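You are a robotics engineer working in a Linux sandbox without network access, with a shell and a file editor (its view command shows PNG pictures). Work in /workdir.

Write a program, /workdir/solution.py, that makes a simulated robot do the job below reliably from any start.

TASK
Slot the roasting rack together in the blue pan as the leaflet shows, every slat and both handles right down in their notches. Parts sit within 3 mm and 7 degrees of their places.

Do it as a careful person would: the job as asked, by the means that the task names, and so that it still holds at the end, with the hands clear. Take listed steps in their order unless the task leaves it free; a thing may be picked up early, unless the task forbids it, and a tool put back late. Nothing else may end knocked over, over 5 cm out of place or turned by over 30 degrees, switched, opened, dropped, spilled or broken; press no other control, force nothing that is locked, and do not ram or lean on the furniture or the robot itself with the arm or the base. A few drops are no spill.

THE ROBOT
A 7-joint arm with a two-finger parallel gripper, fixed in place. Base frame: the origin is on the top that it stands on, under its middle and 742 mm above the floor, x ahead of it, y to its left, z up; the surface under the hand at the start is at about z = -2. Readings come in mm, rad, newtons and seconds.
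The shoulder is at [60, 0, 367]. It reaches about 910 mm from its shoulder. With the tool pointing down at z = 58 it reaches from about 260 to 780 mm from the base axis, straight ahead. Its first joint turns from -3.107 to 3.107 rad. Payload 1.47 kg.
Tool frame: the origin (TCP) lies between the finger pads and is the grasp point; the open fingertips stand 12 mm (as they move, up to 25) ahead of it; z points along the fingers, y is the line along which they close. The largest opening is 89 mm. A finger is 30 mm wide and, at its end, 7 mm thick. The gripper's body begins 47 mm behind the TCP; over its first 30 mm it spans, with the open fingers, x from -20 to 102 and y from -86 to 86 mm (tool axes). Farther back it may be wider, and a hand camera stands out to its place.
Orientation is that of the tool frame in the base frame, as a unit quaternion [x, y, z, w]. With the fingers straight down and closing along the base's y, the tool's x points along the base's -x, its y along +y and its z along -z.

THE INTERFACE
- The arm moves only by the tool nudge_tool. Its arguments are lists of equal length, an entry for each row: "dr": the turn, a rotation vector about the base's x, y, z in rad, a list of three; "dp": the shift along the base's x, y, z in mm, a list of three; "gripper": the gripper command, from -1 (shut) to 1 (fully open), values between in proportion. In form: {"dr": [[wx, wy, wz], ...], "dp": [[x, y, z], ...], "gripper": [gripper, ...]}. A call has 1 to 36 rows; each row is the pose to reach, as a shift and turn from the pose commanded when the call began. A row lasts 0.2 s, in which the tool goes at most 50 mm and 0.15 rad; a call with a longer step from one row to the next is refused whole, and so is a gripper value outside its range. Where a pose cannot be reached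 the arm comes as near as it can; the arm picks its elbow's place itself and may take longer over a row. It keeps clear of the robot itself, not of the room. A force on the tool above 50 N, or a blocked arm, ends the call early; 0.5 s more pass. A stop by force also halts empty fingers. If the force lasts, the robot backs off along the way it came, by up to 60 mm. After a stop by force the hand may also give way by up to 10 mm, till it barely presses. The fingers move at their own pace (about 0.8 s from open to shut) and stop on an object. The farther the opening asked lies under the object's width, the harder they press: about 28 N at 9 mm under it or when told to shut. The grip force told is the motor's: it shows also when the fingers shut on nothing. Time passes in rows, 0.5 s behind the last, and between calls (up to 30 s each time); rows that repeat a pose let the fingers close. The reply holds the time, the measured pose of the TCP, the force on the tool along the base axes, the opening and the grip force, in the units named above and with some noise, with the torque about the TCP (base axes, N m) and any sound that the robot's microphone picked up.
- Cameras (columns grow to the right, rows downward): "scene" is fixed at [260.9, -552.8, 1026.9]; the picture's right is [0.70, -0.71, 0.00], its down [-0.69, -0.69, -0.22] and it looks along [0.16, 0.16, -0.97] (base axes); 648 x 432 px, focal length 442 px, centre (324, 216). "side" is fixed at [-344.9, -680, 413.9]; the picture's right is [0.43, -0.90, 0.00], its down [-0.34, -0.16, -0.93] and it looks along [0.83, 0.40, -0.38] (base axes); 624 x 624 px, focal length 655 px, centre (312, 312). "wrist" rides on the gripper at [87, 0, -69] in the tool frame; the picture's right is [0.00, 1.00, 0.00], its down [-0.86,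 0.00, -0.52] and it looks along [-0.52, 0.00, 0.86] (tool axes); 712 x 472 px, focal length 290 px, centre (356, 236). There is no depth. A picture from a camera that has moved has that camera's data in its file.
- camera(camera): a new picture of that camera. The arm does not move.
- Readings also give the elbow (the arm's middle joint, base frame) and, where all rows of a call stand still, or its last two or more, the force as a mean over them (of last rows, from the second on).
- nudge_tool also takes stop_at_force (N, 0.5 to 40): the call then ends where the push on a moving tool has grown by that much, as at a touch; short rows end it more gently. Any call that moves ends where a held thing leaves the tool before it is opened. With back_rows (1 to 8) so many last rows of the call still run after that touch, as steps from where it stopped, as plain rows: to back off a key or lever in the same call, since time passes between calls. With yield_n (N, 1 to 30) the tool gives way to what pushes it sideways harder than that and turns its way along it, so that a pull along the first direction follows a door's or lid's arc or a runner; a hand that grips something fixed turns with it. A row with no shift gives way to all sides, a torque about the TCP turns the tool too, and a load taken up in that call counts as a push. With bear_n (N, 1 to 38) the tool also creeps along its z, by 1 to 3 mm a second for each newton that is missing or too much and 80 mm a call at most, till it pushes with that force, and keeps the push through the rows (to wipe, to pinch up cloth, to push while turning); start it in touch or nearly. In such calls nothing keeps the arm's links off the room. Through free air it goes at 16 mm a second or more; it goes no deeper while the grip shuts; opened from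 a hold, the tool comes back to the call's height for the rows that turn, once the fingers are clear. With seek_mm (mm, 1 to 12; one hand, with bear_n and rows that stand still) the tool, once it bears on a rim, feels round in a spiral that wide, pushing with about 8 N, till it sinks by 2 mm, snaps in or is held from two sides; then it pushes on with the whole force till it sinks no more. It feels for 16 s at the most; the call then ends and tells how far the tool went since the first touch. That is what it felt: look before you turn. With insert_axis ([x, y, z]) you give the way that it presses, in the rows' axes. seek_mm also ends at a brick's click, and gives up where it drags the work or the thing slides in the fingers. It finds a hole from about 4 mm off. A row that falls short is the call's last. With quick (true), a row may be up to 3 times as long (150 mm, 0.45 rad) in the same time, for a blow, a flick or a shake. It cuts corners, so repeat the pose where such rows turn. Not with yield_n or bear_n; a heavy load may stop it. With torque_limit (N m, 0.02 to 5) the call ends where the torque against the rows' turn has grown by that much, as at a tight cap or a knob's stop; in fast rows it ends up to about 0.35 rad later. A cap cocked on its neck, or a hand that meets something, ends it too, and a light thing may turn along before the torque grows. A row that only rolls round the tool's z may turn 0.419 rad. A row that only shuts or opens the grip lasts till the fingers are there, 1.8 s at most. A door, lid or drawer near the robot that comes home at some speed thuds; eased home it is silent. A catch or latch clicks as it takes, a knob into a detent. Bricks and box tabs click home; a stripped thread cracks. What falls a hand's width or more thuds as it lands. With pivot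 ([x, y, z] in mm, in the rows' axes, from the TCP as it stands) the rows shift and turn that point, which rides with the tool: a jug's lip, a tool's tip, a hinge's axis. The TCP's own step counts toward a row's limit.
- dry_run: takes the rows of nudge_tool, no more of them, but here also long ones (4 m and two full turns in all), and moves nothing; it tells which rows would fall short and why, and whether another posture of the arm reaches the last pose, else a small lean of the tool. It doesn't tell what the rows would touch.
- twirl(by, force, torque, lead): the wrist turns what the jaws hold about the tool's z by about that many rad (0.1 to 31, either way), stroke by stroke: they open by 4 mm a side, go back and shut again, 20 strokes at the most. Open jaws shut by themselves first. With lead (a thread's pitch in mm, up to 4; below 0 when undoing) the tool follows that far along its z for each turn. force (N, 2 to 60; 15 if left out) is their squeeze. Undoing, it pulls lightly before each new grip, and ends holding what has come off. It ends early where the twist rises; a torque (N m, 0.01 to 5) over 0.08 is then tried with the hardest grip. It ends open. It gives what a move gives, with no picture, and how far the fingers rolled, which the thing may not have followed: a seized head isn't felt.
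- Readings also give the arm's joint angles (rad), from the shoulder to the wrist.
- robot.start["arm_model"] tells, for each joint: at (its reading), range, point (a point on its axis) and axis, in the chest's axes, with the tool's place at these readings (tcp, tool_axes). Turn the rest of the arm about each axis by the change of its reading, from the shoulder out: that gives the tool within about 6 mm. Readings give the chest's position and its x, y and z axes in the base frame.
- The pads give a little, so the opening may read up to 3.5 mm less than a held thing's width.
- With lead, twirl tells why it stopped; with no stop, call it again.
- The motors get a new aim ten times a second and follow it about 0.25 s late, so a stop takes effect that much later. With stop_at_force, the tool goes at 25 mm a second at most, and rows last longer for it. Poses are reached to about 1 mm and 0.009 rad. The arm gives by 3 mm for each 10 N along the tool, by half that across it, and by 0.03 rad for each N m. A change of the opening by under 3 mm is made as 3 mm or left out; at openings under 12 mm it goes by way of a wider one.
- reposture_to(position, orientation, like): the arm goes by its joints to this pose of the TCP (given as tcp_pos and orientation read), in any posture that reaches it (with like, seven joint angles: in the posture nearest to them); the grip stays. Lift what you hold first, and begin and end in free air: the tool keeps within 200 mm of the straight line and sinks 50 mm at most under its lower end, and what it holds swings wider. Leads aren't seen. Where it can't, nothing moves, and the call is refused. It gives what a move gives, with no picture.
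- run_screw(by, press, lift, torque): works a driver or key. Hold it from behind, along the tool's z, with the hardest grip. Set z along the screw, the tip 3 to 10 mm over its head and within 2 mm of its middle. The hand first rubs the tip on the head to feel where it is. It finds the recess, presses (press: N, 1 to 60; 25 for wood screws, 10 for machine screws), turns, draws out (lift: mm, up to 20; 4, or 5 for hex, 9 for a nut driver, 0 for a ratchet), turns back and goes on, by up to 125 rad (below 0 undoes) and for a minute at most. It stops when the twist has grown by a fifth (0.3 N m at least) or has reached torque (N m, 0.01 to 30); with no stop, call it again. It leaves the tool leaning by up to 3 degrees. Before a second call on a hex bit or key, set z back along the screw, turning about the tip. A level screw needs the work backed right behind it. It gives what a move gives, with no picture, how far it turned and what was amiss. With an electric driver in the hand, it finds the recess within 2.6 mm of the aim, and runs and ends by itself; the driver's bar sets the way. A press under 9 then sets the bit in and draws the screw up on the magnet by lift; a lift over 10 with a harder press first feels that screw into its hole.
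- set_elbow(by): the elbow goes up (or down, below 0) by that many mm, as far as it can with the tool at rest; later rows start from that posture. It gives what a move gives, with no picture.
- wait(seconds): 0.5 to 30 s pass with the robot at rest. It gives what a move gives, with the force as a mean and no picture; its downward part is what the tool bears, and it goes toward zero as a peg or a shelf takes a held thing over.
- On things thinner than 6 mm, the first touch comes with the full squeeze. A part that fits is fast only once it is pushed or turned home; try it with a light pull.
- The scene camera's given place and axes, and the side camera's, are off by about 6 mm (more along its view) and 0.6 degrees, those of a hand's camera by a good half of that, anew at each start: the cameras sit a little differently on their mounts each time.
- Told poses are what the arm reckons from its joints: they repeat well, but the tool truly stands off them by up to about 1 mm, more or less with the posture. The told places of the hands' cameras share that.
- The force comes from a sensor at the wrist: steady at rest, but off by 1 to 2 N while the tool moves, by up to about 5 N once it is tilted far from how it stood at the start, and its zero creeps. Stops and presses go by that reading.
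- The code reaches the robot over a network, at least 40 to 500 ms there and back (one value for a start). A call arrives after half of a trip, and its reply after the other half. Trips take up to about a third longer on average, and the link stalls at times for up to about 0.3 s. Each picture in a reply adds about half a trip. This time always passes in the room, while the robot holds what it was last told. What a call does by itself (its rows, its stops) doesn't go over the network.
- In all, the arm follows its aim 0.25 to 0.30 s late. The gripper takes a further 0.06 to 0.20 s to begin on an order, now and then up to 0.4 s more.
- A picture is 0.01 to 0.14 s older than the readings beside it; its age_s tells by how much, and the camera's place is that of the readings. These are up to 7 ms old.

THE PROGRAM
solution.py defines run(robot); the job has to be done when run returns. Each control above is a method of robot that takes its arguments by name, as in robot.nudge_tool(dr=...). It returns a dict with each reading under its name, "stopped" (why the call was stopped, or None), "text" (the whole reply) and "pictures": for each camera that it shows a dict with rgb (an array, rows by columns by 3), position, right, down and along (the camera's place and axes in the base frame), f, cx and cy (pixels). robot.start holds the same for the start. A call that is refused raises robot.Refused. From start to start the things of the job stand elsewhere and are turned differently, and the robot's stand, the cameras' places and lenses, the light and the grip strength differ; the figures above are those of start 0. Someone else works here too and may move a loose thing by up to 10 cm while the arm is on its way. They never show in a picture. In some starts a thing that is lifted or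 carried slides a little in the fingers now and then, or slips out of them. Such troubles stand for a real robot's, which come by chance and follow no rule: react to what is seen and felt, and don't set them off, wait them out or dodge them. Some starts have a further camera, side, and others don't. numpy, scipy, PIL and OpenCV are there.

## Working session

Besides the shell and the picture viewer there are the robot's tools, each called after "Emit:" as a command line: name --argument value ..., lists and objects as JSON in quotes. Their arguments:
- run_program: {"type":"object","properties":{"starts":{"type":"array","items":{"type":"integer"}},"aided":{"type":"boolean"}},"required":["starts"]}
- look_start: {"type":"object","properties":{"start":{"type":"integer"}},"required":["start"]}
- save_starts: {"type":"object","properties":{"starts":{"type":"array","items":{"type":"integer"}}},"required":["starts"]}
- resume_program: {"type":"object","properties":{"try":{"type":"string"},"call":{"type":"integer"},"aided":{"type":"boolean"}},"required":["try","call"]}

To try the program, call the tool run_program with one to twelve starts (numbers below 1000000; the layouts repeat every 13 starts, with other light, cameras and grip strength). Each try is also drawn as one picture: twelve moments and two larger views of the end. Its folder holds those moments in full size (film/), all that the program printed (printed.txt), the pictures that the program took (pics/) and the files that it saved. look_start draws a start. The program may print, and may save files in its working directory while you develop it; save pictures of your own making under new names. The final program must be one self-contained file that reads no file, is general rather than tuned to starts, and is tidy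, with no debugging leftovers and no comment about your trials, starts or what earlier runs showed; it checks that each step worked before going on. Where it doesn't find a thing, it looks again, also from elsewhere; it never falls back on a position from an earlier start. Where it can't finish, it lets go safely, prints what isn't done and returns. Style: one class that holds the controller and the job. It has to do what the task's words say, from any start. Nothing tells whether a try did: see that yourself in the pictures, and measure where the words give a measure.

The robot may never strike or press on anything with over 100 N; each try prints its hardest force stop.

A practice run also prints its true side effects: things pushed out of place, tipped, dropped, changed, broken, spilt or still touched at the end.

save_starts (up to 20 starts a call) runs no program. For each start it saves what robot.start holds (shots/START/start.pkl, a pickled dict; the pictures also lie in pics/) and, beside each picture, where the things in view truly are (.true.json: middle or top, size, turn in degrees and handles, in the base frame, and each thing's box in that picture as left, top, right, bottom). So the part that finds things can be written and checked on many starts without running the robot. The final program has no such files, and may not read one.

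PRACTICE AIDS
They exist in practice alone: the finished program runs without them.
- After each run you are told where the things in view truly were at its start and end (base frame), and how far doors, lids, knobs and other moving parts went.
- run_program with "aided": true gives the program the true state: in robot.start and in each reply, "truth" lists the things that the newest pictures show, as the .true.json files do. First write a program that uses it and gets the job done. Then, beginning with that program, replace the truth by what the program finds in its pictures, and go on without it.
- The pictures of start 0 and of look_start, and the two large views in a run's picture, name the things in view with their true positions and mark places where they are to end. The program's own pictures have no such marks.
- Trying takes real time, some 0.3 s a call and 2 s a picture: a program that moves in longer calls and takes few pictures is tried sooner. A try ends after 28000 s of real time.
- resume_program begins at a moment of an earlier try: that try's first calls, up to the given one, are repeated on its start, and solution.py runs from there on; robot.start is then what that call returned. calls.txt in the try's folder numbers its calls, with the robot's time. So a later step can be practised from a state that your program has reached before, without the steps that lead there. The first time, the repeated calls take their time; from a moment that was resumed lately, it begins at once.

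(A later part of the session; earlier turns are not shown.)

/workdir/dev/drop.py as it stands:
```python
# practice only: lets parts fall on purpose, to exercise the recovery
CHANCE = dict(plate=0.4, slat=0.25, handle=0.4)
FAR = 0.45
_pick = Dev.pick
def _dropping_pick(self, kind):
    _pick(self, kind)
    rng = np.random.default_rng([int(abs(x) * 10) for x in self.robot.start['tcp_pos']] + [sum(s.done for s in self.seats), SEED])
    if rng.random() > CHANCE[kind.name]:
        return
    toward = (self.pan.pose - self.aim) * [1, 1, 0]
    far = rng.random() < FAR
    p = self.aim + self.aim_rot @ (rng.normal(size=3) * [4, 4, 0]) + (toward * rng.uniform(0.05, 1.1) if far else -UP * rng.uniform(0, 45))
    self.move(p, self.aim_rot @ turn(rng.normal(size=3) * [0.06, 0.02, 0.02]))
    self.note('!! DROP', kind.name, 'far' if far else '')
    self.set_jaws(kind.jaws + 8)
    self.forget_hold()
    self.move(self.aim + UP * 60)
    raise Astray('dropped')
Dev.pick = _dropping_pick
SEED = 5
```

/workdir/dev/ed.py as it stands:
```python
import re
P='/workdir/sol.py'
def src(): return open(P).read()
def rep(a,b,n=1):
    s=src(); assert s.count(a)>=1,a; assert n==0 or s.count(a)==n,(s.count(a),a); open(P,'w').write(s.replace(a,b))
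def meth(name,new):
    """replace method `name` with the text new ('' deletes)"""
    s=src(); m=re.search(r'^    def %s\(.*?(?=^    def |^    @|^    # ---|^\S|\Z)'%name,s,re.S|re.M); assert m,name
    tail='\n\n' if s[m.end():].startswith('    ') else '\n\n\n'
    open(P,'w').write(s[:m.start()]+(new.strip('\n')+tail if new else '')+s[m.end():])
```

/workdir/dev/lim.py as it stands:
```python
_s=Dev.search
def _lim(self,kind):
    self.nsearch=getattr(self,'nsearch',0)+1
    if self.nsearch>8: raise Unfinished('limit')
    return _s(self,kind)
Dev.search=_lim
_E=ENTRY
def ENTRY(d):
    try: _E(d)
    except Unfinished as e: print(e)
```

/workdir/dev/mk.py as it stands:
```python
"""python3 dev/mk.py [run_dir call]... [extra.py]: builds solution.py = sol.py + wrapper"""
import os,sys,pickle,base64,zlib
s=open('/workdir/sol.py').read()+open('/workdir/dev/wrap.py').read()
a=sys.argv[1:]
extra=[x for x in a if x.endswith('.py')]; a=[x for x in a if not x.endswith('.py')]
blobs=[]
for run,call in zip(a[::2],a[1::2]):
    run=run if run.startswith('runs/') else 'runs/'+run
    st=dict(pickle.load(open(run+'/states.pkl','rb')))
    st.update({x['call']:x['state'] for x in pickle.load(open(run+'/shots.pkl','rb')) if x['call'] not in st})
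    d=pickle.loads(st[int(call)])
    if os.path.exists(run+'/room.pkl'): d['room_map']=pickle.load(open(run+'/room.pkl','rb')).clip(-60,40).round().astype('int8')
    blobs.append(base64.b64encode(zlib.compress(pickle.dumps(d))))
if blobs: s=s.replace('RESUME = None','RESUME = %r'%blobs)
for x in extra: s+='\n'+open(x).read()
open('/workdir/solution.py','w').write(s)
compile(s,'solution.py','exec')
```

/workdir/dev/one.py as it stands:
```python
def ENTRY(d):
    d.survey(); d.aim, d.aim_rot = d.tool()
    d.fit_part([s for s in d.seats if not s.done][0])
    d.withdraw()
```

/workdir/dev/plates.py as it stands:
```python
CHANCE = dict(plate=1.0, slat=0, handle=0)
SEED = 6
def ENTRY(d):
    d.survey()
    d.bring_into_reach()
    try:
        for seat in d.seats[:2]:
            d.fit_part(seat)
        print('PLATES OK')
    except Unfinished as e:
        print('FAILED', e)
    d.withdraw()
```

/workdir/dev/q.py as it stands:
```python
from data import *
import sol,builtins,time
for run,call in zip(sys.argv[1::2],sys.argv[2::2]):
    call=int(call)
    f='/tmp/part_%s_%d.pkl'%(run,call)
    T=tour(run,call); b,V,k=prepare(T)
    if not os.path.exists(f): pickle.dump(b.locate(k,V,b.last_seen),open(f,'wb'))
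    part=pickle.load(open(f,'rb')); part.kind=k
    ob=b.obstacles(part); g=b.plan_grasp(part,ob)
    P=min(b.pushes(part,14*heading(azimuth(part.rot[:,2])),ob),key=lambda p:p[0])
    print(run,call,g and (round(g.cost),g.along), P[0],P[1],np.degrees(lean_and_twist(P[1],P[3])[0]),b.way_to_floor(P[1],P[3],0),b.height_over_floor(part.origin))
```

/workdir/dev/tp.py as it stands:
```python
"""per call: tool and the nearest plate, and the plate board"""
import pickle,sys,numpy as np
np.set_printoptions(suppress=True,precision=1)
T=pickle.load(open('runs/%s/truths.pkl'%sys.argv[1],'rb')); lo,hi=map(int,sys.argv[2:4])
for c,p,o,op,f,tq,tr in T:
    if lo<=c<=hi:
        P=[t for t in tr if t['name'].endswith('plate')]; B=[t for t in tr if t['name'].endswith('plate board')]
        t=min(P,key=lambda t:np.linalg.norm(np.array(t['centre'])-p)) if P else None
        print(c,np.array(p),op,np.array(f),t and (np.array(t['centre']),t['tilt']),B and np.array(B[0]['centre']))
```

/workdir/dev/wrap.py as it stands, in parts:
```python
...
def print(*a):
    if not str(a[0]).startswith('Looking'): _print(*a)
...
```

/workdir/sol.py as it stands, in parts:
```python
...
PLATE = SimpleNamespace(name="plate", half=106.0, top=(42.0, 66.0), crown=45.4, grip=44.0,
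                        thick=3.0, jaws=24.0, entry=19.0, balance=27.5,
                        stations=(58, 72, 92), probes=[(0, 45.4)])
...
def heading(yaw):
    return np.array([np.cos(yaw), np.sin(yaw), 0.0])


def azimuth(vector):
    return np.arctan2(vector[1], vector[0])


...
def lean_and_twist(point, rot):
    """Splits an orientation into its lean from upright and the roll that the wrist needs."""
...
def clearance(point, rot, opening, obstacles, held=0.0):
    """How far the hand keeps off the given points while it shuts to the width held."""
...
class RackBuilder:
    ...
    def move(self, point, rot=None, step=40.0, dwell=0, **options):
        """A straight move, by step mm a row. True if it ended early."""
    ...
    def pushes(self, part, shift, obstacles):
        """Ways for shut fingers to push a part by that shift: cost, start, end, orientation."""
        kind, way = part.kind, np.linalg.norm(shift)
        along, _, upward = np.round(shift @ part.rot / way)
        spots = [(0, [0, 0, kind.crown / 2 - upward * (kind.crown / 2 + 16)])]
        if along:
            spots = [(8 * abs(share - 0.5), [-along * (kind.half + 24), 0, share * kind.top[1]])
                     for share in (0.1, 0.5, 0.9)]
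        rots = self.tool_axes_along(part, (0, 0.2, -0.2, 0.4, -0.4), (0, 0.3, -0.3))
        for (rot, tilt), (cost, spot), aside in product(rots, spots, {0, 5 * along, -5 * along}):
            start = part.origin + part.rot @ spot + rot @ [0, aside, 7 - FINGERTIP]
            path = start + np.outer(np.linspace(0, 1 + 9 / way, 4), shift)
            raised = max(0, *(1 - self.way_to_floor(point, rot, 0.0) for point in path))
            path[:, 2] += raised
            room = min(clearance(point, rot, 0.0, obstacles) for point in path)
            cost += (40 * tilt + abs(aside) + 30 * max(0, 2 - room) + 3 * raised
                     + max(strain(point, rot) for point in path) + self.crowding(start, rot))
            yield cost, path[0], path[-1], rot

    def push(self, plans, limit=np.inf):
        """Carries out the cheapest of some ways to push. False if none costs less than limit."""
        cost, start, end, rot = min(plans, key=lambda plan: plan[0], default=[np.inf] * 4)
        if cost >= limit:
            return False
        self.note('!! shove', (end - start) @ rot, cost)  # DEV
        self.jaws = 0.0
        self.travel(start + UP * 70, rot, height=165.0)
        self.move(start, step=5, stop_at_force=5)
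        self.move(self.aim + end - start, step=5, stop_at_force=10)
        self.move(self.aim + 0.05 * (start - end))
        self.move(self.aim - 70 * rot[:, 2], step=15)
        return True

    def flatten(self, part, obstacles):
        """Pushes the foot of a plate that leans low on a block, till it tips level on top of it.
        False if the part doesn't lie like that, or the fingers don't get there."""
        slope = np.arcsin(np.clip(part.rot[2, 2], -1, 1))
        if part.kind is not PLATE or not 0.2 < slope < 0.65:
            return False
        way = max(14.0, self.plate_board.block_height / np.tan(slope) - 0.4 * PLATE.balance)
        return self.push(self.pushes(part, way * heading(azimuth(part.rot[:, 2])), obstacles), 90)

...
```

```bash
cd /workdir && head -12 dev/off.py; sed -n 231,254p sol.py; cat >> dev/q.py <<'E'
    for P in sorted(b.pushes(part,20*heading(azimuth(part.rot[:,2])),ob),key=lambda p:p[0])[:6]:
        q=(ob-P[1])@P[3]; q=q[(abs(q[:,0])<16)&(abs(q[:,1])<60)&(q[:,2]<-20)]
        print('  ',round(P[0]),P[1],np.degrees(lean_and_twist(P[1],P[3])[0]).round(),clearance(P[1],P[3],0,ob),np.unique(q[:,1:].round(),axis=0).tolist()[:8])
E
python3 dev/q.py 044_start95 143
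```

```text
import sys,time,glob,json; sys.path.insert(0,'/workdir')
from geo import pickle,np,cv2,sheet
import sol
from sol import *
np.set_printoptions(suppress=True,precision=3,linewidth=170)
START0=pickle.load(open('/workdir/shots/0/start.pkl','rb'))
class Fake:
    def __init__(s,start): s.start=start
def builder(reading,loud=True):
    b=RackBuilder(Fake(reading if 'pictures' in reading else START0)); b.reading=reading
    if loud: b.note=lambda *a:print('   ',*[round(float(x),2) if isinstance(x,(float,np.floating)) else x for x in a])
    return b
def skin(kind, step):
    """A part's surface in patches: their places, their normals as long as their areas, and
    whether they are dull rather than mirroring."""
    xs = np.arange(step / 2 - kind.half, kind.half, step)
    lower, upper = profile(kind, xs)
    rows = int(kind.top[0] / min(step, 7.0))
    patches = []
    for side in (-1, 1):
        patches += [(xs, side * 1.5, lower + share * (upper - lower),
                     0, side * step * (upper - lower) / rows, kind is PLATE)
                    for share in (np.arange(rows) + 0.5) / rows]
        patches += [(xs, side * 0.75, lower, -1.5 * step, 0, True),
                    (xs, side * 0.75, upper, 1.5 * step, 0, True)]
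        if kind is HANDLE:
            red, post = xs[np.abs(xs) < 38], np.arange(BAR_HEIGHT + step / 2, RED_HEIGHT, step)
            for aside in (-5.25, -1.75, 1.75, 5.25):
                patches += [(red, aside, RED_HEIGHT, side * 3.5 * step, 0, True),
                            (red, 0, RED_HEIGHT + aside, 0, side * 3.5 * step, True)]
            patches += [(x, 0, post, 0, side * 5 * step, True) for x in (-50, 50)]
    x, y, z, up, out, dull = np.hstack([np.broadcast_arrays(*patch) for patch in patches])
    return np.column_stack([x, y, z]), np.column_stack([0 * x, out, up]), dull


def contour(kind, step):
044_start95 143 (191, np.float64(-92.0)) 39.127366344842756 [ 624.889 -339.474   30.67 ] [-0.042 -0.001  0.   ] 1.0000033036049503 1.3364326342472523
   39 [ 624.889 -339.474   30.67 ] [-0. -0.  0.] 2.92079276671182 [[40.0, -33.0], [43.0, -33.0], [45.0, -38.0], [45.0, -35.0], [45.0, -31.0], [45.0, -28.0], [47.0, -33.0], [50.0, -33.0]]
   41 [ 624.889 -339.474   30.67 ] [-0. -0.  0.] 2.92079276671182 [[-50.0, -33.0], [-47.0, -33.0], [-45.0, -38.0], [-45.0, -35.0], [-45.0, -31.0], [-45.0, -28.0], [-43.0, -33.0], [-40.0, -33.0]]
   73 [ 628.136 -334.432   36.046] [-17.  11.   0.] 20.14432567821714 [[48.0, -23.0], [48.0, -22.0], [48.0, -21.0], [51.0, -20.0], [52.0, -23.0], [52.0, -21.0], [53.0, -22.0], [53.0, -21.0]]
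   75 [ 628.136 -334.432   36.046] [-17.  11.   0.] 20.14432567821714 [[-58.0, -21.0], [-58.0, -20.0], [-55.0, -28.0], [-55.0, -22.0], [-55.0, -21.0], [-54.0, -27.0], [-54.0, -26.0], [-54.0, -25.0]]
   109 [ 624.809 -334.451   34.754] [-17.  -0.   0.] 0.5708243583472736 [[40.0, -35.0], [40.0, -34.0], [40.0, -32.0], [40.0, -31.0], [40.0, -30.0], [40.0, -29.0], [40.0, -28.0], [40.0, -26.0]]
   111 [ 624.809 -334.451   34.754] [-17.  -0.   0.] 0.5708243583472736 [[-50.0, -35.0], [-50.0, -34.0], [-50.0, -32.0], [-50.0, -31.0], [-50.0, -30.0], [-50.0, -29.0], [-50.0, -28.0], [-50.0, -26.0]]
```

```bash
cd /workdir && cat > dev/p.py <<'E'
from ed import *
rep('''(0, 0.2, -0.2, 0.4, -0.4), (0, 0.3, -0.3))''','''(0, 0.1, -0.1, 0.2, -0.2, 0.4, -0.4), (0, 0.3, -0.3))''')
rep('''            cost += (40 * tilt + abs(aside) + 30 * max(0, 2 - room) + 3 * raised
''','''            cost += (40 * tilt + abs(aside) + 3 * raised + max(0, 20 - 2 * room, 76 - 30 * room)
''')
rep('''        self.move(start, step=5, stop_at_force=5)
''','''        self.move(start, step=3, stop_at_force=4)
''')
E
cd dev && python3 p.py; cd ..; python3 dev/q.py 044_start95 143 | cut -c1-90 | head -3;  python3 dev/mk.py 060_start143 121 044_start95 145 dev/one.py dev/lim.py
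```

```text
044_start95 143 (191, np.float64(-92.0)) 45.303244582893484 [ 626.585 -339.447   31.309] [
   45 [ 626.585 -339.447   31.309] [-0.  6.  0.] 14.373069832018395 [[44.0, -28.0], [48.0,
   47 [ 626.585 -339.447   31.309] [-0.  6.  0.] 14.373069832018395 [[-55.0, -27.0], [-51.
```

Emit:
resume_program --try "044_start95" --call 145 --aided true

```text
start 95: the program ran to its end; ended at 556 s after 93 calls; force stops 0; side effects: none; picture: runs/066_start95/film.png
truly, at the start (base frame, mm): blue roasting pan middle [431.0, -364.0, 11.0], turned 168.0 degrees; notched plate middle [760.0, -383.0, 38.0], turned 92.0 degrees; notched plate middle [810.0, -382.0, 38.0], turned 92.0 degrees; red lifting handle middle [660.0, -386.0, 38.0], turned 92.0 degrees; steel slat middle [20.0, -368.0, 16.0], turned 90.0 degrees; steel slat middle [51.0, -368.0, 16.0], turned 90.0 degrees; steel slat middle [82.0, -368.0, 16.0], turned 90.0 degrees; steel slat middle [113.0, -368.0, 16.0], turned 90.0 degrees; steel slat middle [144.0, -368.0, 16.0], turned 90.0 degrees; steel slat middle [175.0, -367.0, 16.0], turned 90.0 degrees; steel slat middle [206.0, -367.0, 16.0], turned 90.0 degrees; red lifting handle middle [710.0, -384.0, 38.0], turned 92.0 degrees; slat board middle [113.0, -368.0, 3.0], turned 0.0 degrees
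truly, at the end (base frame, mm): blue roasting pan middle [301.0, -393.0, 11.0], turned 168.0 degrees; notched plate middle [394.0, -412.0, 30.0], turned -102.0 degrees; notched plate middle [208.0, -373.0, 30.0], turned 78.0 degrees; red lifting handle middle [530.0, -339.0, 38.0], turned 91.0 degrees; steel slat middle [-129.0, -392.0, 16.0], turned 90.0 degrees; steel slat middle [-98.0, -392.0, 16.0], turned 90.0 degrees; steel slat middle [-67.0, -392.0, 16.0], turned 90.0 degrees; steel slat middle [-36.0, -395.0, 16.0], turned 90.0 degrees; steel slat middle [-5.0, -392.0, 16.0], turned 90.0 degrees; steel slat middle [26.0, -391.0, 16.0], turned 90.0 degrees; steel slat middle [57.0, -391.0, 16.0], turned 90.0 degrees; red lifting handle middle [580.0, -340.0, 38.0], turned 91.0 degrees; plate board middle [605.0, -339.0, 5.0], turned 1.0 degrees; rack leaflet middle [466.0, -95.0, 126.0], turned 0.0 degrees
calls 93 clock 555.6 cpu 66 | short [674.30 -338.20 147.20] [676.75 -340.37 158.70] [-0.64 1.08 0.28 0.93 -0.26 1.16 -2.10]; shove [-0.01 -29.71 -2.98] 45.22; shove [-0.03 -29.62 -2.97] 44.98
```

```bash
cd /workdir && for r in 066_start95; do dev/lg $r | grep -E "!!|seize|shut|TRUE part|TRUE seat|STOP|PART" | cut -c1-120; python3 dev/tp.py $r 14 18; done
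```

```text
1 === PART 1 plate
2 !! short [674.3 -338.2 147.2] [676.7 -340.3 158.7] [-0.64 1.08 0.28 0.93 -0.26 1.16 -2.10]
12 TRUE part err [0.20 -0.18 0.62] yaw -0.13 tilt 69.3 70 z 24.9
12 !! shove [-0.01 -29.7 -2.98] 45.2
27 TRUE part err [-0.11 -1.06 0.76] yaw -0.11 tilt 69.3 70 z 25
27 !! shove [-0.03 -29.6 -2.97] 44.9
42 TRUE part err [-0.03 -0.12 0.27] yaw -0.35 tilt 89.7 90 z 25.5
42 seize [668.8 -341.1 34.8] [-0.06 0 0] 53.4 0 89.7 7 13.2
49 shut 45.2 [0.20 -0.70 -0.10]
92 TRUE seat [-0.04 -1.31 -0.70] 1 pan [-0.46 -0.94]
14 [ 625.9 -339.3   31.3] 0.0 [ 0.4 -0.4  0. ] (array([ 670., -339.,   18.]), 70) [ 604. -339.    5.]
15 [ 653.2 -339.9   35.5] 0.0 [-0.4  0.4  1.6] (array([ 679., -339.,   24.]), 58) [ 604. -339.    5.]
16 [ 652.  -340.7   35.5] 0.0 [0.2 0.1 2.2] (array([ 678., -340.,   23.]), 60) [ 604. -339.    5.]
17 [ 658.7 -340.3  104.6] 0.0 [ 0.  -0.6  0.1] (array([ 669., -340.,   18.]), 70) [ 604. -339.    5.]
18 [ 660.7 -340.1  162. ] 88.9 [ 0.  -0.3 -0.2] (array([ 669., -340.,   18.]), 70) [ 604. -339.    5.]
```

```bash
cd /workdir && cat > dev/p.py <<'E'
from ed import *
rep('''max(14.0, self.plate_board.block_height / np.tan(slope) - 0.4 * PLATE.balance)''','''max(16.0, self.plate_board.block_height / np.tan(slope) - 0.2 * PLATE.balance)''')
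E
cd dev && python3 p.py; cd ..; cp sol.py dev/sol_v12.py; sed -i 's/^SEED = 6/SEED = 7/' dev/plates.py; python3 dev/mk.py dev/drop.py dev/plates.py
```

```text
(no output)
```

Emit:
run_program --starts '[152,153,154,156,157,158,159,160,161,162]' --aided true

```text
start 152: the program ran to its end; ended at 592 s after 300 calls; force stops 0; side effects: none; picture: runs/067_start152/film.png
truly, at the start (base frame, mm): blue roasting pan middle [217.0, 526.0, 16.0], turned 91.0 degrees; notched plate middle [235.0, 871.0, 43.0], turned 171.0 degrees; notched plate middle [243.0, 920.0, 43.0], turned 171.0 degrees; red lifting handle middle [219.0, 772.0, 42.0], turned 171.0 degrees; steel slat middle [288.0, 133.0, 21.0], turned -169.0 degrees; steel slat middle [282.0, 163.0, 21.0], turned -169.0 degrees; steel slat middle [276.0, 194.0, 21.0], turned -169.0 degrees; steel slat middle [270.0, 224.0, 21.0], turned -169.0 degrees; steel slat middle [264.0, 255.0, 21.0], turned -169.0 degrees; steel slat middle [258.0, 285.0, 21.0], turned -169.0 degrees; steel slat middle [252.0, 315.0, 21.0], turned -169.0 degrees; red lifting handle middle [227.0, 821.0, 42.0], turned 171.0 degrees; slat board middle [270.0, 224.0, 8.0], turned 101.0 degrees; rack leaflet middle [-76.0, 490.0, 130.0], turned 91.0 degrees
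truly, at the end (base frame, mm): blue roasting pan middle [268.0, 328.0, 16.0], turned 93.0 degrees; notched plate middle [263.0, 423.0, 35.0], turned -177.0 degrees; notched plate middle [273.0, 233.0, 35.0], turned -177.0 degrees; red lifting handle middle [170.0, 541.0, 42.0], turned 172.0 degrees; steel slat middle [326.0, -47.0, 21.0], turned -168.0 degrees; steel slat middle [319.0, -16.0, 21.0], turned -168.0 degrees; steel slat middle [313.0, 14.0, 21.0], turned -168.0 degrees; steel slat middle [306.0, 44.0, 21.0], turned -168.0 degrees; steel slat middle [300.0, 75.0, 21.0], turned -168.0 degrees; steel slat middle [294.0, 105.0, 21.0], turned -168.0 degrees; steel slat middle [287.0, 135.0, 21.0], turned -168.0 degrees; red lifting handle middle [178.0, 588.0, 42.0], turned 172.0 degrees; slat board middle [306.0, 44.0, 8.0], turned 102.0 degrees; plate board middle [180.0, 615.0, 10.0], turned 82.0 degrees; rack leaflet middle [-76.0, 490.0, 130.0], turned 91.0 degrees
PLATES OK
calls 300 clock 592.4 cpu 109 | DROP plate far; slipped plate; room; room; DROP plate far; slipped plate

start 153: the program ran to its end; ended at 662 s after 327 calls; force stops 0; side effects: none; picture: runs/067_start153/film.png
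truly, at the start (base frame, mm): blue roasting pan middle [598.0, 47.0, 11.0], turned 135.0 degrees; notched plate middle [796.0, 293.0, 38.0], turned 143.0 degrees; notched plate middle [826.0, 333.0, 38.0], turned 143.0 degrees; red lifting handle middle [735.0, 213.0, 37.0], turned 143.0 degrees; steel slat middle [287.0, -218.0, 16.0], turned 136.0 degrees; steel slat middle [308.0, -196.0, 16.0], turned 136.0 degrees; steel slat middle [330.0, -173.0, 16.0], turned 136.0 degrees; steel slat middle [351.0, -151.0, 16.0], turned 136.0 degrees; steel slat middle [372.0, -128.0, 16.0], turned 136.0 degrees; steel slat middle [394.0, -106.0, 16.0], turned 136.0 degrees; steel slat middle [415.0, -83.0, 16.0], turned 136.0 degrees; red lifting handle middle [765.0, 253.0, 37.0], turned 143.0 degrees; rack leaflet middle [357.0, 310.0, 125.0], turned 35.0 degrees
truly, at the end (base frame, mm): blue roasting pan middle [439.0, -79.0, 11.0], turned 135.0 degrees; notched plate middle [372.0, -12.0, 30.0], turned -135.0 degrees; notched plate middle [506.0, -146.0, 30.0], turned -135.0 degrees; red lifting handle middle [641.0, 82.0, 37.0], turned 143.0 degrees; steel slat middle [178.0, -317.0, 16.0], turned 138.0 degrees; steel slat middle [199.0, -294.0, 16.0], turned 138.0 degrees; steel slat middle [220.0, -271.0, 16.0], turned 138.0 degrees; steel slat middle [238.0, -246.0, 16.0], turned 138.0 degrees; steel slat middle [261.0, -225.0, 16.0], turned 138.0 degrees; steel slat middle [282.0, -202.0, 16.0], turned 138.0 degrees; steel slat middle [303.0, -179.0, 16.0], turned 138.0 degrees; red lifting handle middle [671.0, 117.0, 37.0], turned 143.0 degrees; slat board middle [240.0, -248.0, 3.0], turned 48.0 degrees; plate board middle [686.0, 140.0, 5.0], turned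 53.0 degrees
PLATES OK
calls 327 clock 661.6 cpu 132 | DROP plate far; slipped plate; room; room; missed; DROP plate far; slipped plate

start 154: the program ran to its end; ended at 792 s after 400 calls; force stops 0; side effects: none; picture: runs/067_start154/film.png
truly, at the start (base frame, mm): blue roasting pan middle [450.0, -365.0, 17.0], turned 5.0 degrees; notched plate middle [751.0, -271.0, 44.0], turned 92.0 degrees; notched plate middle [801.0, -270.0, 44.0], turned 92.0 degrees; red lifting handle middle [651.0, -274.0, 44.0], turned 92.0 degrees; steel slat middle [31.0, -337.0, 22.0], turned 91.0 degrees; steel slat middle [62.0, -336.0, 22.0], turned 91.0 degrees; steel slat middle [93.0, -335.0, 22.0], turned 91.0 degrees; steel slat middle [124.0, -334.0, 22.0], turned 91.0 degrees; steel slat middle [155.0, -334.0, 22.0], turned 91.0 degrees; steel slat middle [186.0, -333.0, 22.0], turned 91.0 degrees; steel slat middle [217.0, -332.0, 22.0], turned 91.0 degrees; red lifting handle middle [701.0, -273.0, 44.0], turned 92.0 degrees; slat board middle [124.0, -334.0, 9.0], turned 1.0 degrees
truly, at the end (base frame, mm): blue roasting pan middle [274.0, -379.0, 17.0], turned 6.0 degrees; notched plate middle [369.0, -369.0, 36.0], turned 96.0 degrees; notched plate middle [180.0, -390.0, 36.0], turned 96.0 degrees; red lifting handle middle [485.0, -271.0, 44.0], turned 93.0 degrees; steel slat middle [-160.0, -351.0, 22.0], turned 93.0 degrees; steel slat middle [-129.0, -349.0, 22.0], turned 93.0 degrees; steel slat middle [-98.0, -348.0, 22.0], turned 93.0 degrees; steel slat middle [-67.0, -347.0, 22.0], turned 93.0 degrees; steel slat middle [-36.0, -345.0, 22.0], turned 93.0 degrees; steel slat middle [-5.0, -343.0, 22.0],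 turned 93.0 degrees; steel slat middle [26.0, -341.0, 22.0], turned 93.0 degrees; red lifting handle middle [537.0, -267.0, 44.0], turned 93.0 degrees; slat board middle [-67.0, -346.0, 9.0], turned 3.0 degrees; plate board middle [560.0, -266.0, 11.0], turned 3.0 degrees
PLATES OK
calls 400 clock 792.1 cpu 175 | DROP plate far; slipped plate; DROP plate ; slipped plate; room; room; room; missed; tug 57.70 [-0.40 0.30 -2.60] [0.00 0.00 0.00]

start 156: the program ran to its end; ended at 1247 s after 412 calls; force stops 0; side effects: none; picture: runs/067_start156/film.png
truly, at the start (base frame, mm): blue roasting pan middle [456.0, -351.0, 11.0], turned -10.0 degrees; notched plate middle [771.0, -346.0, 38.0], turned 87.0 degrees; notched plate middle [821.0, -348.0, 38.0], turned 87.0 degrees; red lifting handle middle [672.0, -341.0, 37.0], turned 87.0 degrees; steel slat middle [43.0, -311.0, 16.0], turned 93.0 degrees; steel slat middle [74.0, -309.0, 16.0], turned 93.0 degrees; steel slat middle [105.0, -307.0, 16.0], turned 93.0 degrees; steel slat middle [136.0, -306.0, 16.0], turned 93.0 degrees; steel slat middle [167.0, -304.0, 16.0], turned 93.0 degrees; steel slat middle [198.0, -303.0, 16.0], turned 93.0 degrees; steel slat middle [229.0, -301.0, 16.0], turned 93.0 degrees; red lifting handle middle [722.0, -343.0, 37.0], turned 87.0 degrees; slat board middle [136.0, -306.0, 3.0], turned 3.0 degrees
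truly, at the end (base frame, mm): blue roasting pan middle [325.0, -292.0, 11.0], turned -10.0 degrees; notched plate middle [232.0, -275.0, 30.0], turned 80.0 degrees; notched plate middle [750.0, -229.0, -6.0], turned 90.0 degrees; red lifting handle middle [525.0, -294.0, 37.0], turned 88.0 degrees; steel slat middle [-57.0, -316.0, 16.0], turned 93.0 degrees; steel slat middle [-26.0, -315.0, 16.0], turned 93.0 degrees; steel slat middle [5.0, -313.0, 16.0], turned 93.0 degrees; steel slat middle [36.0, -312.0, 16.0], turned 93.0 degrees; steel slat middle [67.0, -310.0, 16.0], turned 93.0 degrees; steel slat middle [98.0, -309.0, 16.0], turned 93.0 degrees; steel slat middle [129.0, -307.0, 16.0], turned 93.0 degrees; red lifting handle middle [578.0, -296.0, 37.0], turned 88.0 degrees; plate board middle [602.0, -296.0, 5.0], turned -2.0 degrees; rack leaflet middle [487.0, -43.0, 125.0], turned 1.0 degrees; blue napkin middle [1052.0, -343.0, 12.0], its own corners [[948.0, -302.0, -7.0], [1063.0, -253.0, -6.0], [1129.0, -435.0, -6.0], [1061.0, -359.0, 37.0]], 24% lying open
FAILED a fallen plate could not be picked up
calls 412 clock 1246.9 cpu 462 | DROP plate ; slipped plate; DROP plate ; slipped plate; room; room; room; room; room; shove [-94.40 -6.12 -29.17] 250.02; missed; shove [-99.00 -0.18 -0.42] 118.95; shove [-99.00 -0.06 -0.15] 121.95; shove [-99.00 -0.00 -0.01] 122.76; shove [-99.00 -0.11 -0.26] 122.08; shove [-99.00 -0.08 -0.19] 123.77; shove [-99.00 -0.11 -0.25] 124.36; shove [-99.00 -0.01 -0.03] 125.33; shove [-99.00 -0.05 -0.11] 123.99; shove [-99.00 0.02 0.05] 125.98; shove [-99.00 -0.05 -0.11] 125.16; shove [-99.00 -0.06 -0

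start 157: the program ran to its end; ended at 367 s after 160 calls; force stops 0; side effects: none; picture: runs/067_start157/film.png
truly, at the start (base frame, mm): blue roasting pan middle [279.0, -357.0, 12.0], turned 95.0 degrees; notched plate middle [345.0, -6.0, 39.0], turned 171.0 degrees; notched plate middle [353.0, 43.0, 39.0], turned 171.0 degrees; red lifting handle middle [329.0, -105.0, 38.0], turned 171.0 degrees; steel slat middle [283.0, -745.0, 17.0], turned 178.0 degrees; steel slat middle [284.0, -714.0, 17.0], turned 178.0 degrees; steel slat middle [285.0, -683.0, 17.0], turned 178.0 degrees; steel slat middle [287.0, -652.0, 17.0], turned 178.0 degrees; steel slat middle [288.0, -621.0, 17.0], turned 178.0 degrees; steel slat middle [289.0, -590.0, 17.0], turned 178.0 degrees; steel slat middle [291.0, -560.0, 17.0], turned 178.0 degrees; red lifting handle middle [337.0, -55.0, 38.0], turned 171.0 degrees; rack leaflet middle [11.0, -369.0, 127.0], turned 86.0 degrees; slat board middle [287.0, -652.0, 4.0], turned 88.0 degrees
truly, at the end (base frame, mm): blue roasting pan middle [286.0, -267.0, 12.0], turned 94.0 degrees; notched plate middle [279.0, -172.0, 31.0], turned -176.0 degrees; notched plate middle [293.0, -361.0, 31.0], turned -176.0 degrees; red lifting handle middle [337.0, -51.0, 38.0], turned 170.0 degrees; steel slat middle [258.0, -657.0, 17.0], turned 177.0 degrees; steel slat middle [260.0, -626.0, 17.0], turned 177.0 degrees; steel slat middle [262.0, -595.0, 17.0], turned 177.0 degrees; steel slat middle [245.0, -563.0, 17.0], turned 177.0 degrees; steel slat middle [265.0, -534.0, 17.0], turned 177.0 degrees; steel slat middle [267.0, -503.0, 17.0], turned 177.0 degrees; steel slat middle [269.0, -472.0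, 17.0], turned 177.0 degrees; red lifting handle middle [346.0, -2.0, 38.0], turned 170.0 degrees; slat board middle [264.0, -564.0, 4.0], turned 87.0 degrees; rack leaflet middle [11.0, -369.0, 127.0], turned 86.0 degrees; plate board middle [350.0, 23.0, 6.0], turned 80.0 degrees
PLATES OK
calls 160 clock 366.4 cpu 56 | DROP plate ; slipped plate; DROP plate ; slipped plate

start 158: the program ran to its end; ended at 529 s after 244 calls; force stops 0; side effects: none; picture: runs/067_start158/film.png
truly, at the start (base frame, mm): blue roasting pan middle [396.0, 463.0, 16.0], turned 76.0 degrees; notched plate middle [407.0, 795.0, 43.0], turned 179.0 degrees; notched plate middle [408.0, 845.0, 43.0], turned 179.0 degrees; red lifting handle middle [405.0, 695.0, 42.0], turned 179.0 degrees; steel slat middle [338.0, 57.0, 21.0], turned 175.0 degrees; steel slat middle [341.0, 88.0, 21.0], turned 175.0 degrees; steel slat middle [344.0, 119.0, 21.0], turned 175.0 degrees; steel slat middle [346.0, 150.0, 21.0], turned 175.0 degrees; steel slat middle [349.0, 180.0, 21.0], turned 175.0 degrees; steel slat middle [352.0, 211.0, 21.0], turned 175.0 degrees; steel slat middle [355.0, 242.0, 21.0], turned 175.0 degrees; red lifting handle middle [406.0, 745.0, 42.0], turned 179.0 degrees; rack leaflet middle [48.0, 436.0, 130.0], turned 93.0 degrees; slat board middle [346.0, 150.0, 8.0], turned 85.0 degrees
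truly, at the end (base frame, mm): blue roasting pan middle [389.0, 283.0, 16.0], turned 77.0 degrees; notched plate middle [366.0, 190.0, 35.0], turned 167.0 degrees; notched plate middle [411.0, 375.0, 35.0], turned 167.0 degrees; red lifting handle middle [305.0, 507.0, 42.0], turned 178.0 degrees; steel slat middle [290.0, -89.0, 21.0], turned 175.0 degrees; steel slat middle [292.0, -58.0, 21.0], turned 175.0 degrees; steel slat middle [295.0, -27.0, 21.0], turned 175.0 degrees; steel slat middle [286.0, 5.0, 21.0], turned 175.0 degrees; steel slat middle [300.0, 35.0, 21.0], turned 175.0 degrees; steel slat middle [302.0, 66.0, 21.0], turned 175.0 degrees; steel slat middle [305.0, 97.0, 21.0], turned 175.0 degrees; red lifting handle middle [308.0, 557.0, 42.0], turned 178.0 degrees; slat board middle [297.0, 4.0, 8.0], turned 85.0 degrees; rack leaflet middle [48.0, 436.0, 130.0], turned 93.0 degrees; plate board middle [308.0, 582.0, 10.0], turned 88.0 degrees
PLATES OK
calls 244 clock 529.0 cpu 107 | DROP plate ; slipped plate; neighbour 2.47; aside; aside

start 159: the program ran to its end; ended at 382 s after 193 calls; force stops 0; side effects: none; picture: runs/067_start159/film.png
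truly, at the start (base frame, mm): blue roasting pan middle [461.0, -315.0, 8.0], turned -2.0 degrees; notched plate middle [792.0, -327.0, 35.0], turned 84.0 degrees; notched plate middle [842.0, -332.0, 35.0], turned 84.0 degrees; red lifting handle middle [692.0, -316.0, 35.0], turned 84.0 degrees; steel slat middle [63.0, -336.0, 13.0], turned 96.0 degrees; steel slat middle [94.0, -333.0, 13.0], turned 96.0 degrees; steel slat middle [125.0, -330.0, 13.0], turned 96.0 degrees; steel slat middle [155.0, -326.0, 13.0], turned 96.0 degrees; steel slat middle [186.0, -323.0, 13.0], turned 96.0 degrees; steel slat middle [217.0, -319.0, 13.0], turned 96.0 degrees; steel slat middle [248.0, -316.0, 13.0], turned 96.0 degrees; red lifting handle middle [742.0, -321.0, 35.0], turned 84.0 degrees; slat board middle [155.0, -326.0, 0.0], turned 6.0 degrees; rack leaflet middle [454.0, -10.0, 123.0], turned 0.0 degrees
truly, at the end (base frame, mm): blue roasting pan middle [340.0, -394.0, 8.0], turned -2.0 degrees; notched plate middle [245.0, -391.0, 27.0], turned 88.0 degrees; notched plate middle [435.0, -397.0, 27.0], turned 88.0 degrees; red lifting handle middle [556.0, -253.0, 35.0], turned 84.0 degrees; steel slat middle [-51.0, -350.0, 13.0], turned 97.0 degrees; steel slat middle [-20.0, -347.0, 13.0], turned 97.0 degrees; steel slat middle [11.0, -343.0, 13.0], turned 97.0 degrees; steel slat middle [42.0, -340.0, 13.0], turned 97.0 degrees; steel slat middle [73.0, -336.0, 13.0], turned 97.0 degrees; steel slat middle [103.0, -332.0, 13.0], turned 97.0 degrees; steel slat middle [134.0, -328.0, 13.0], turned 97.0 degrees; red lifting handle middle [608.0, -260.0, 35.0], turned 84.0 degrees; plate board middle [633.0, -262.0, 2.0], turned -6.0 degrees; rack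 leaflet middle [454.0, -10.0, 123.0], turned 0.0 degrees; slat board middle [41.0, -340.0, 0.0], turned 7.0 degrees
PLATES OK
calls 193 clock 382.1 cpu 58 | DROP plate far; slipped plate; DROP plate far; slipped plate

start 160: the simulator could not run this start; take another

start 161: the program ran to its end; ended at 317 s after 158 calls; force stops 0; side effects: none; picture: runs/067_start161/film.png
truly, at the start (base frame, mm): blue roasting pan middle [486.0, -314.0, 15.0], turned -75.0 degrees; notched plate middle [794.0, -286.0, 42.0], turned 93.0 degrees; notched plate middle [843.0, -283.0, 42.0], turned 93.0 degrees; red lifting handle middle [694.0, -290.0, 42.0], turned 93.0 degrees; steel slat middle [66.0, -286.0, 20.0], turned 92.0 degrees; steel slat middle [97.0, -285.0, 20.0], turned 92.0 degrees; steel slat middle [128.0, -284.0, 20.0], turned 92.0 degrees; steel slat middle [159.0, -282.0, 20.0], turned 92.0 degrees; steel slat middle [190.0, -281.0, 20.0], turned 92.0 degrees; steel slat middle [221.0, -280.0, 20.0], turned 92.0 degrees; steel slat middle [252.0, -278.0, 20.0], turned 92.0 degrees; red lifting handle middle [744.0, -288.0, 42.0], turned 93.0 degrees; rack leaflet middle [510.0, -12.0, 130.0], turned 4.0 degrees; slat board middle [159.0, -282.0, 7.0], turned 2.0 degrees
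truly, at the end (base frame, mm): blue roasting pan middle [367.0, -306.0, 15.0], turned -75.0 degrees; notched plate middle [342.0, -214.0, 34.0], turned -165.0 degrees; notched plate middle [391.0, -397.0, 34.0], turned -165.0 degrees; red lifting handle middle [566.0, -260.0, 42.0], turned 93.0 degrees; steel slat middle [-14.0, -291.0, 20.0], turned 93.0 degrees; steel slat middle [17.0, -289.0, 20.0], turned 93.0 degrees; steel slat middle [48.0, -287.0, 20.0], turned 93.0 degrees; steel slat middle [79.0, -285.0, 20.0], turned 93.0 degrees; steel slat middle [110.0, -283.0, 20.0], turned 93.0 degrees; steel slat middle [141.0, -282.0, 20.0], turned 93.0 degrees; steel slat middle [172.0, -280.0, 20.0], turned 93.0 degrees; red lifting handle middle [618.0, -257.0, 42.0], turned 93.0 degrees; plate board middle [643.0, -255.0, 9.0], turned 3.0 degrees; slat board middle [78.0, -285.0, 7.0], turned 3.0 degrees; rack leaflet middle [510.0, -12.0, 130.0], turned 4.0 degrees
PLATES OK
calls 158 clock 316.5 cpu 56 | DROP plate far; slipped plate; DROP plate ; slipped plate

start 162: the program ran to its end; ended at 1122 s after 433 calls; force stops 1, the hardest at 50 N; side effects: none; picture: runs/067_start162/film.png
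truly, at the start (base frame, mm): blue roasting pan middle [439.0, 320.0, 17.0], turned 91.0 degrees; notched plate middle [504.0, 675.0, 44.0], turned 173.0 degrees; notched plate middle [510.0, 725.0, 44.0], turned 173.0 degrees; red lifting handle middle [491.0, 576.0, 44.0], turned 173.0 degrees; steel slat middle [424.0, -64.0, 22.0], turned 176.0 degrees; steel slat middle [426.0, -33.0, 22.0], turned 176.0 degrees; steel slat middle [428.0, -2.0, 22.0], turned 176.0 degrees; steel slat middle [430.0, 29.0, 22.0], turned 176.0 degrees; steel slat middle [433.0, 60.0, 22.0], turned 176.0 degrees; steel slat middle [435.0, 91.0, 22.0], turned 176.0 degrees; steel slat middle [437.0, 122.0, 22.0], turned 176.0 degrees; red lifting handle middle [497.0, 626.0, 44.0], turned 173.0 degrees; slat board middle [430.0, 29.0, 9.0], turned 86.0 degrees; rack leaflet middle [137.0, 403.0, 132.0], turned 94.0 degrees
truly, at the end (base frame, mm): blue roasting pan middle [462.0, 189.0, 17.0], turned 93.0 degrees; notched plate middle [456.0, 283.0, 36.0], turned -177.0 degrees; notched plate middle [468.0, 94.0, 36.0], turned -176.0 degrees; red lifting handle middle [387.0, 456.0, 44.0], turned 173.0 degrees; steel slat middle [422.0, -184.0, 22.0], turned 177.0 degrees; steel slat middle [423.0, -153.0, 22.0], turned 177.0 degrees; steel slat middle [425.0, -123.0, 22.0], turned 177.0 degrees; steel slat middle [428.0, -92.0, 22.0], turned 177.0 degrees; steel slat middle [429.0, -61.0, 22.0], turned 177.0 degrees; steel slat middle [431.0, -30.0, 22.0], turned 177.0 degrees; steel slat middle [433.0, 1.0, 22.0], turned 177.0 degrees; red lifting handle middle [395.0, 504.0, 44.0], turned 173.0 degrees; slat board middle [427.0, -92.0, 9.0], turned 87.0 degrees
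PLATES OK
calls 433 clock 1121.9 cpu 304 | DROP plate far; slipped plate; room; room; missed; DROP plate far; slipped plate; shove [-0.11 -35.12 -0.00] 39.56; shove [-0.13 -33.92 -0.00] 39.94; shove [-0.14 -33.88 -0.00] 39.78; shove [94.38 1.54 29.84] 307.16; shove [94.40 1.53 29.78] 307.77; missed; shove [94.39 0.00 29.86] 327.89
```

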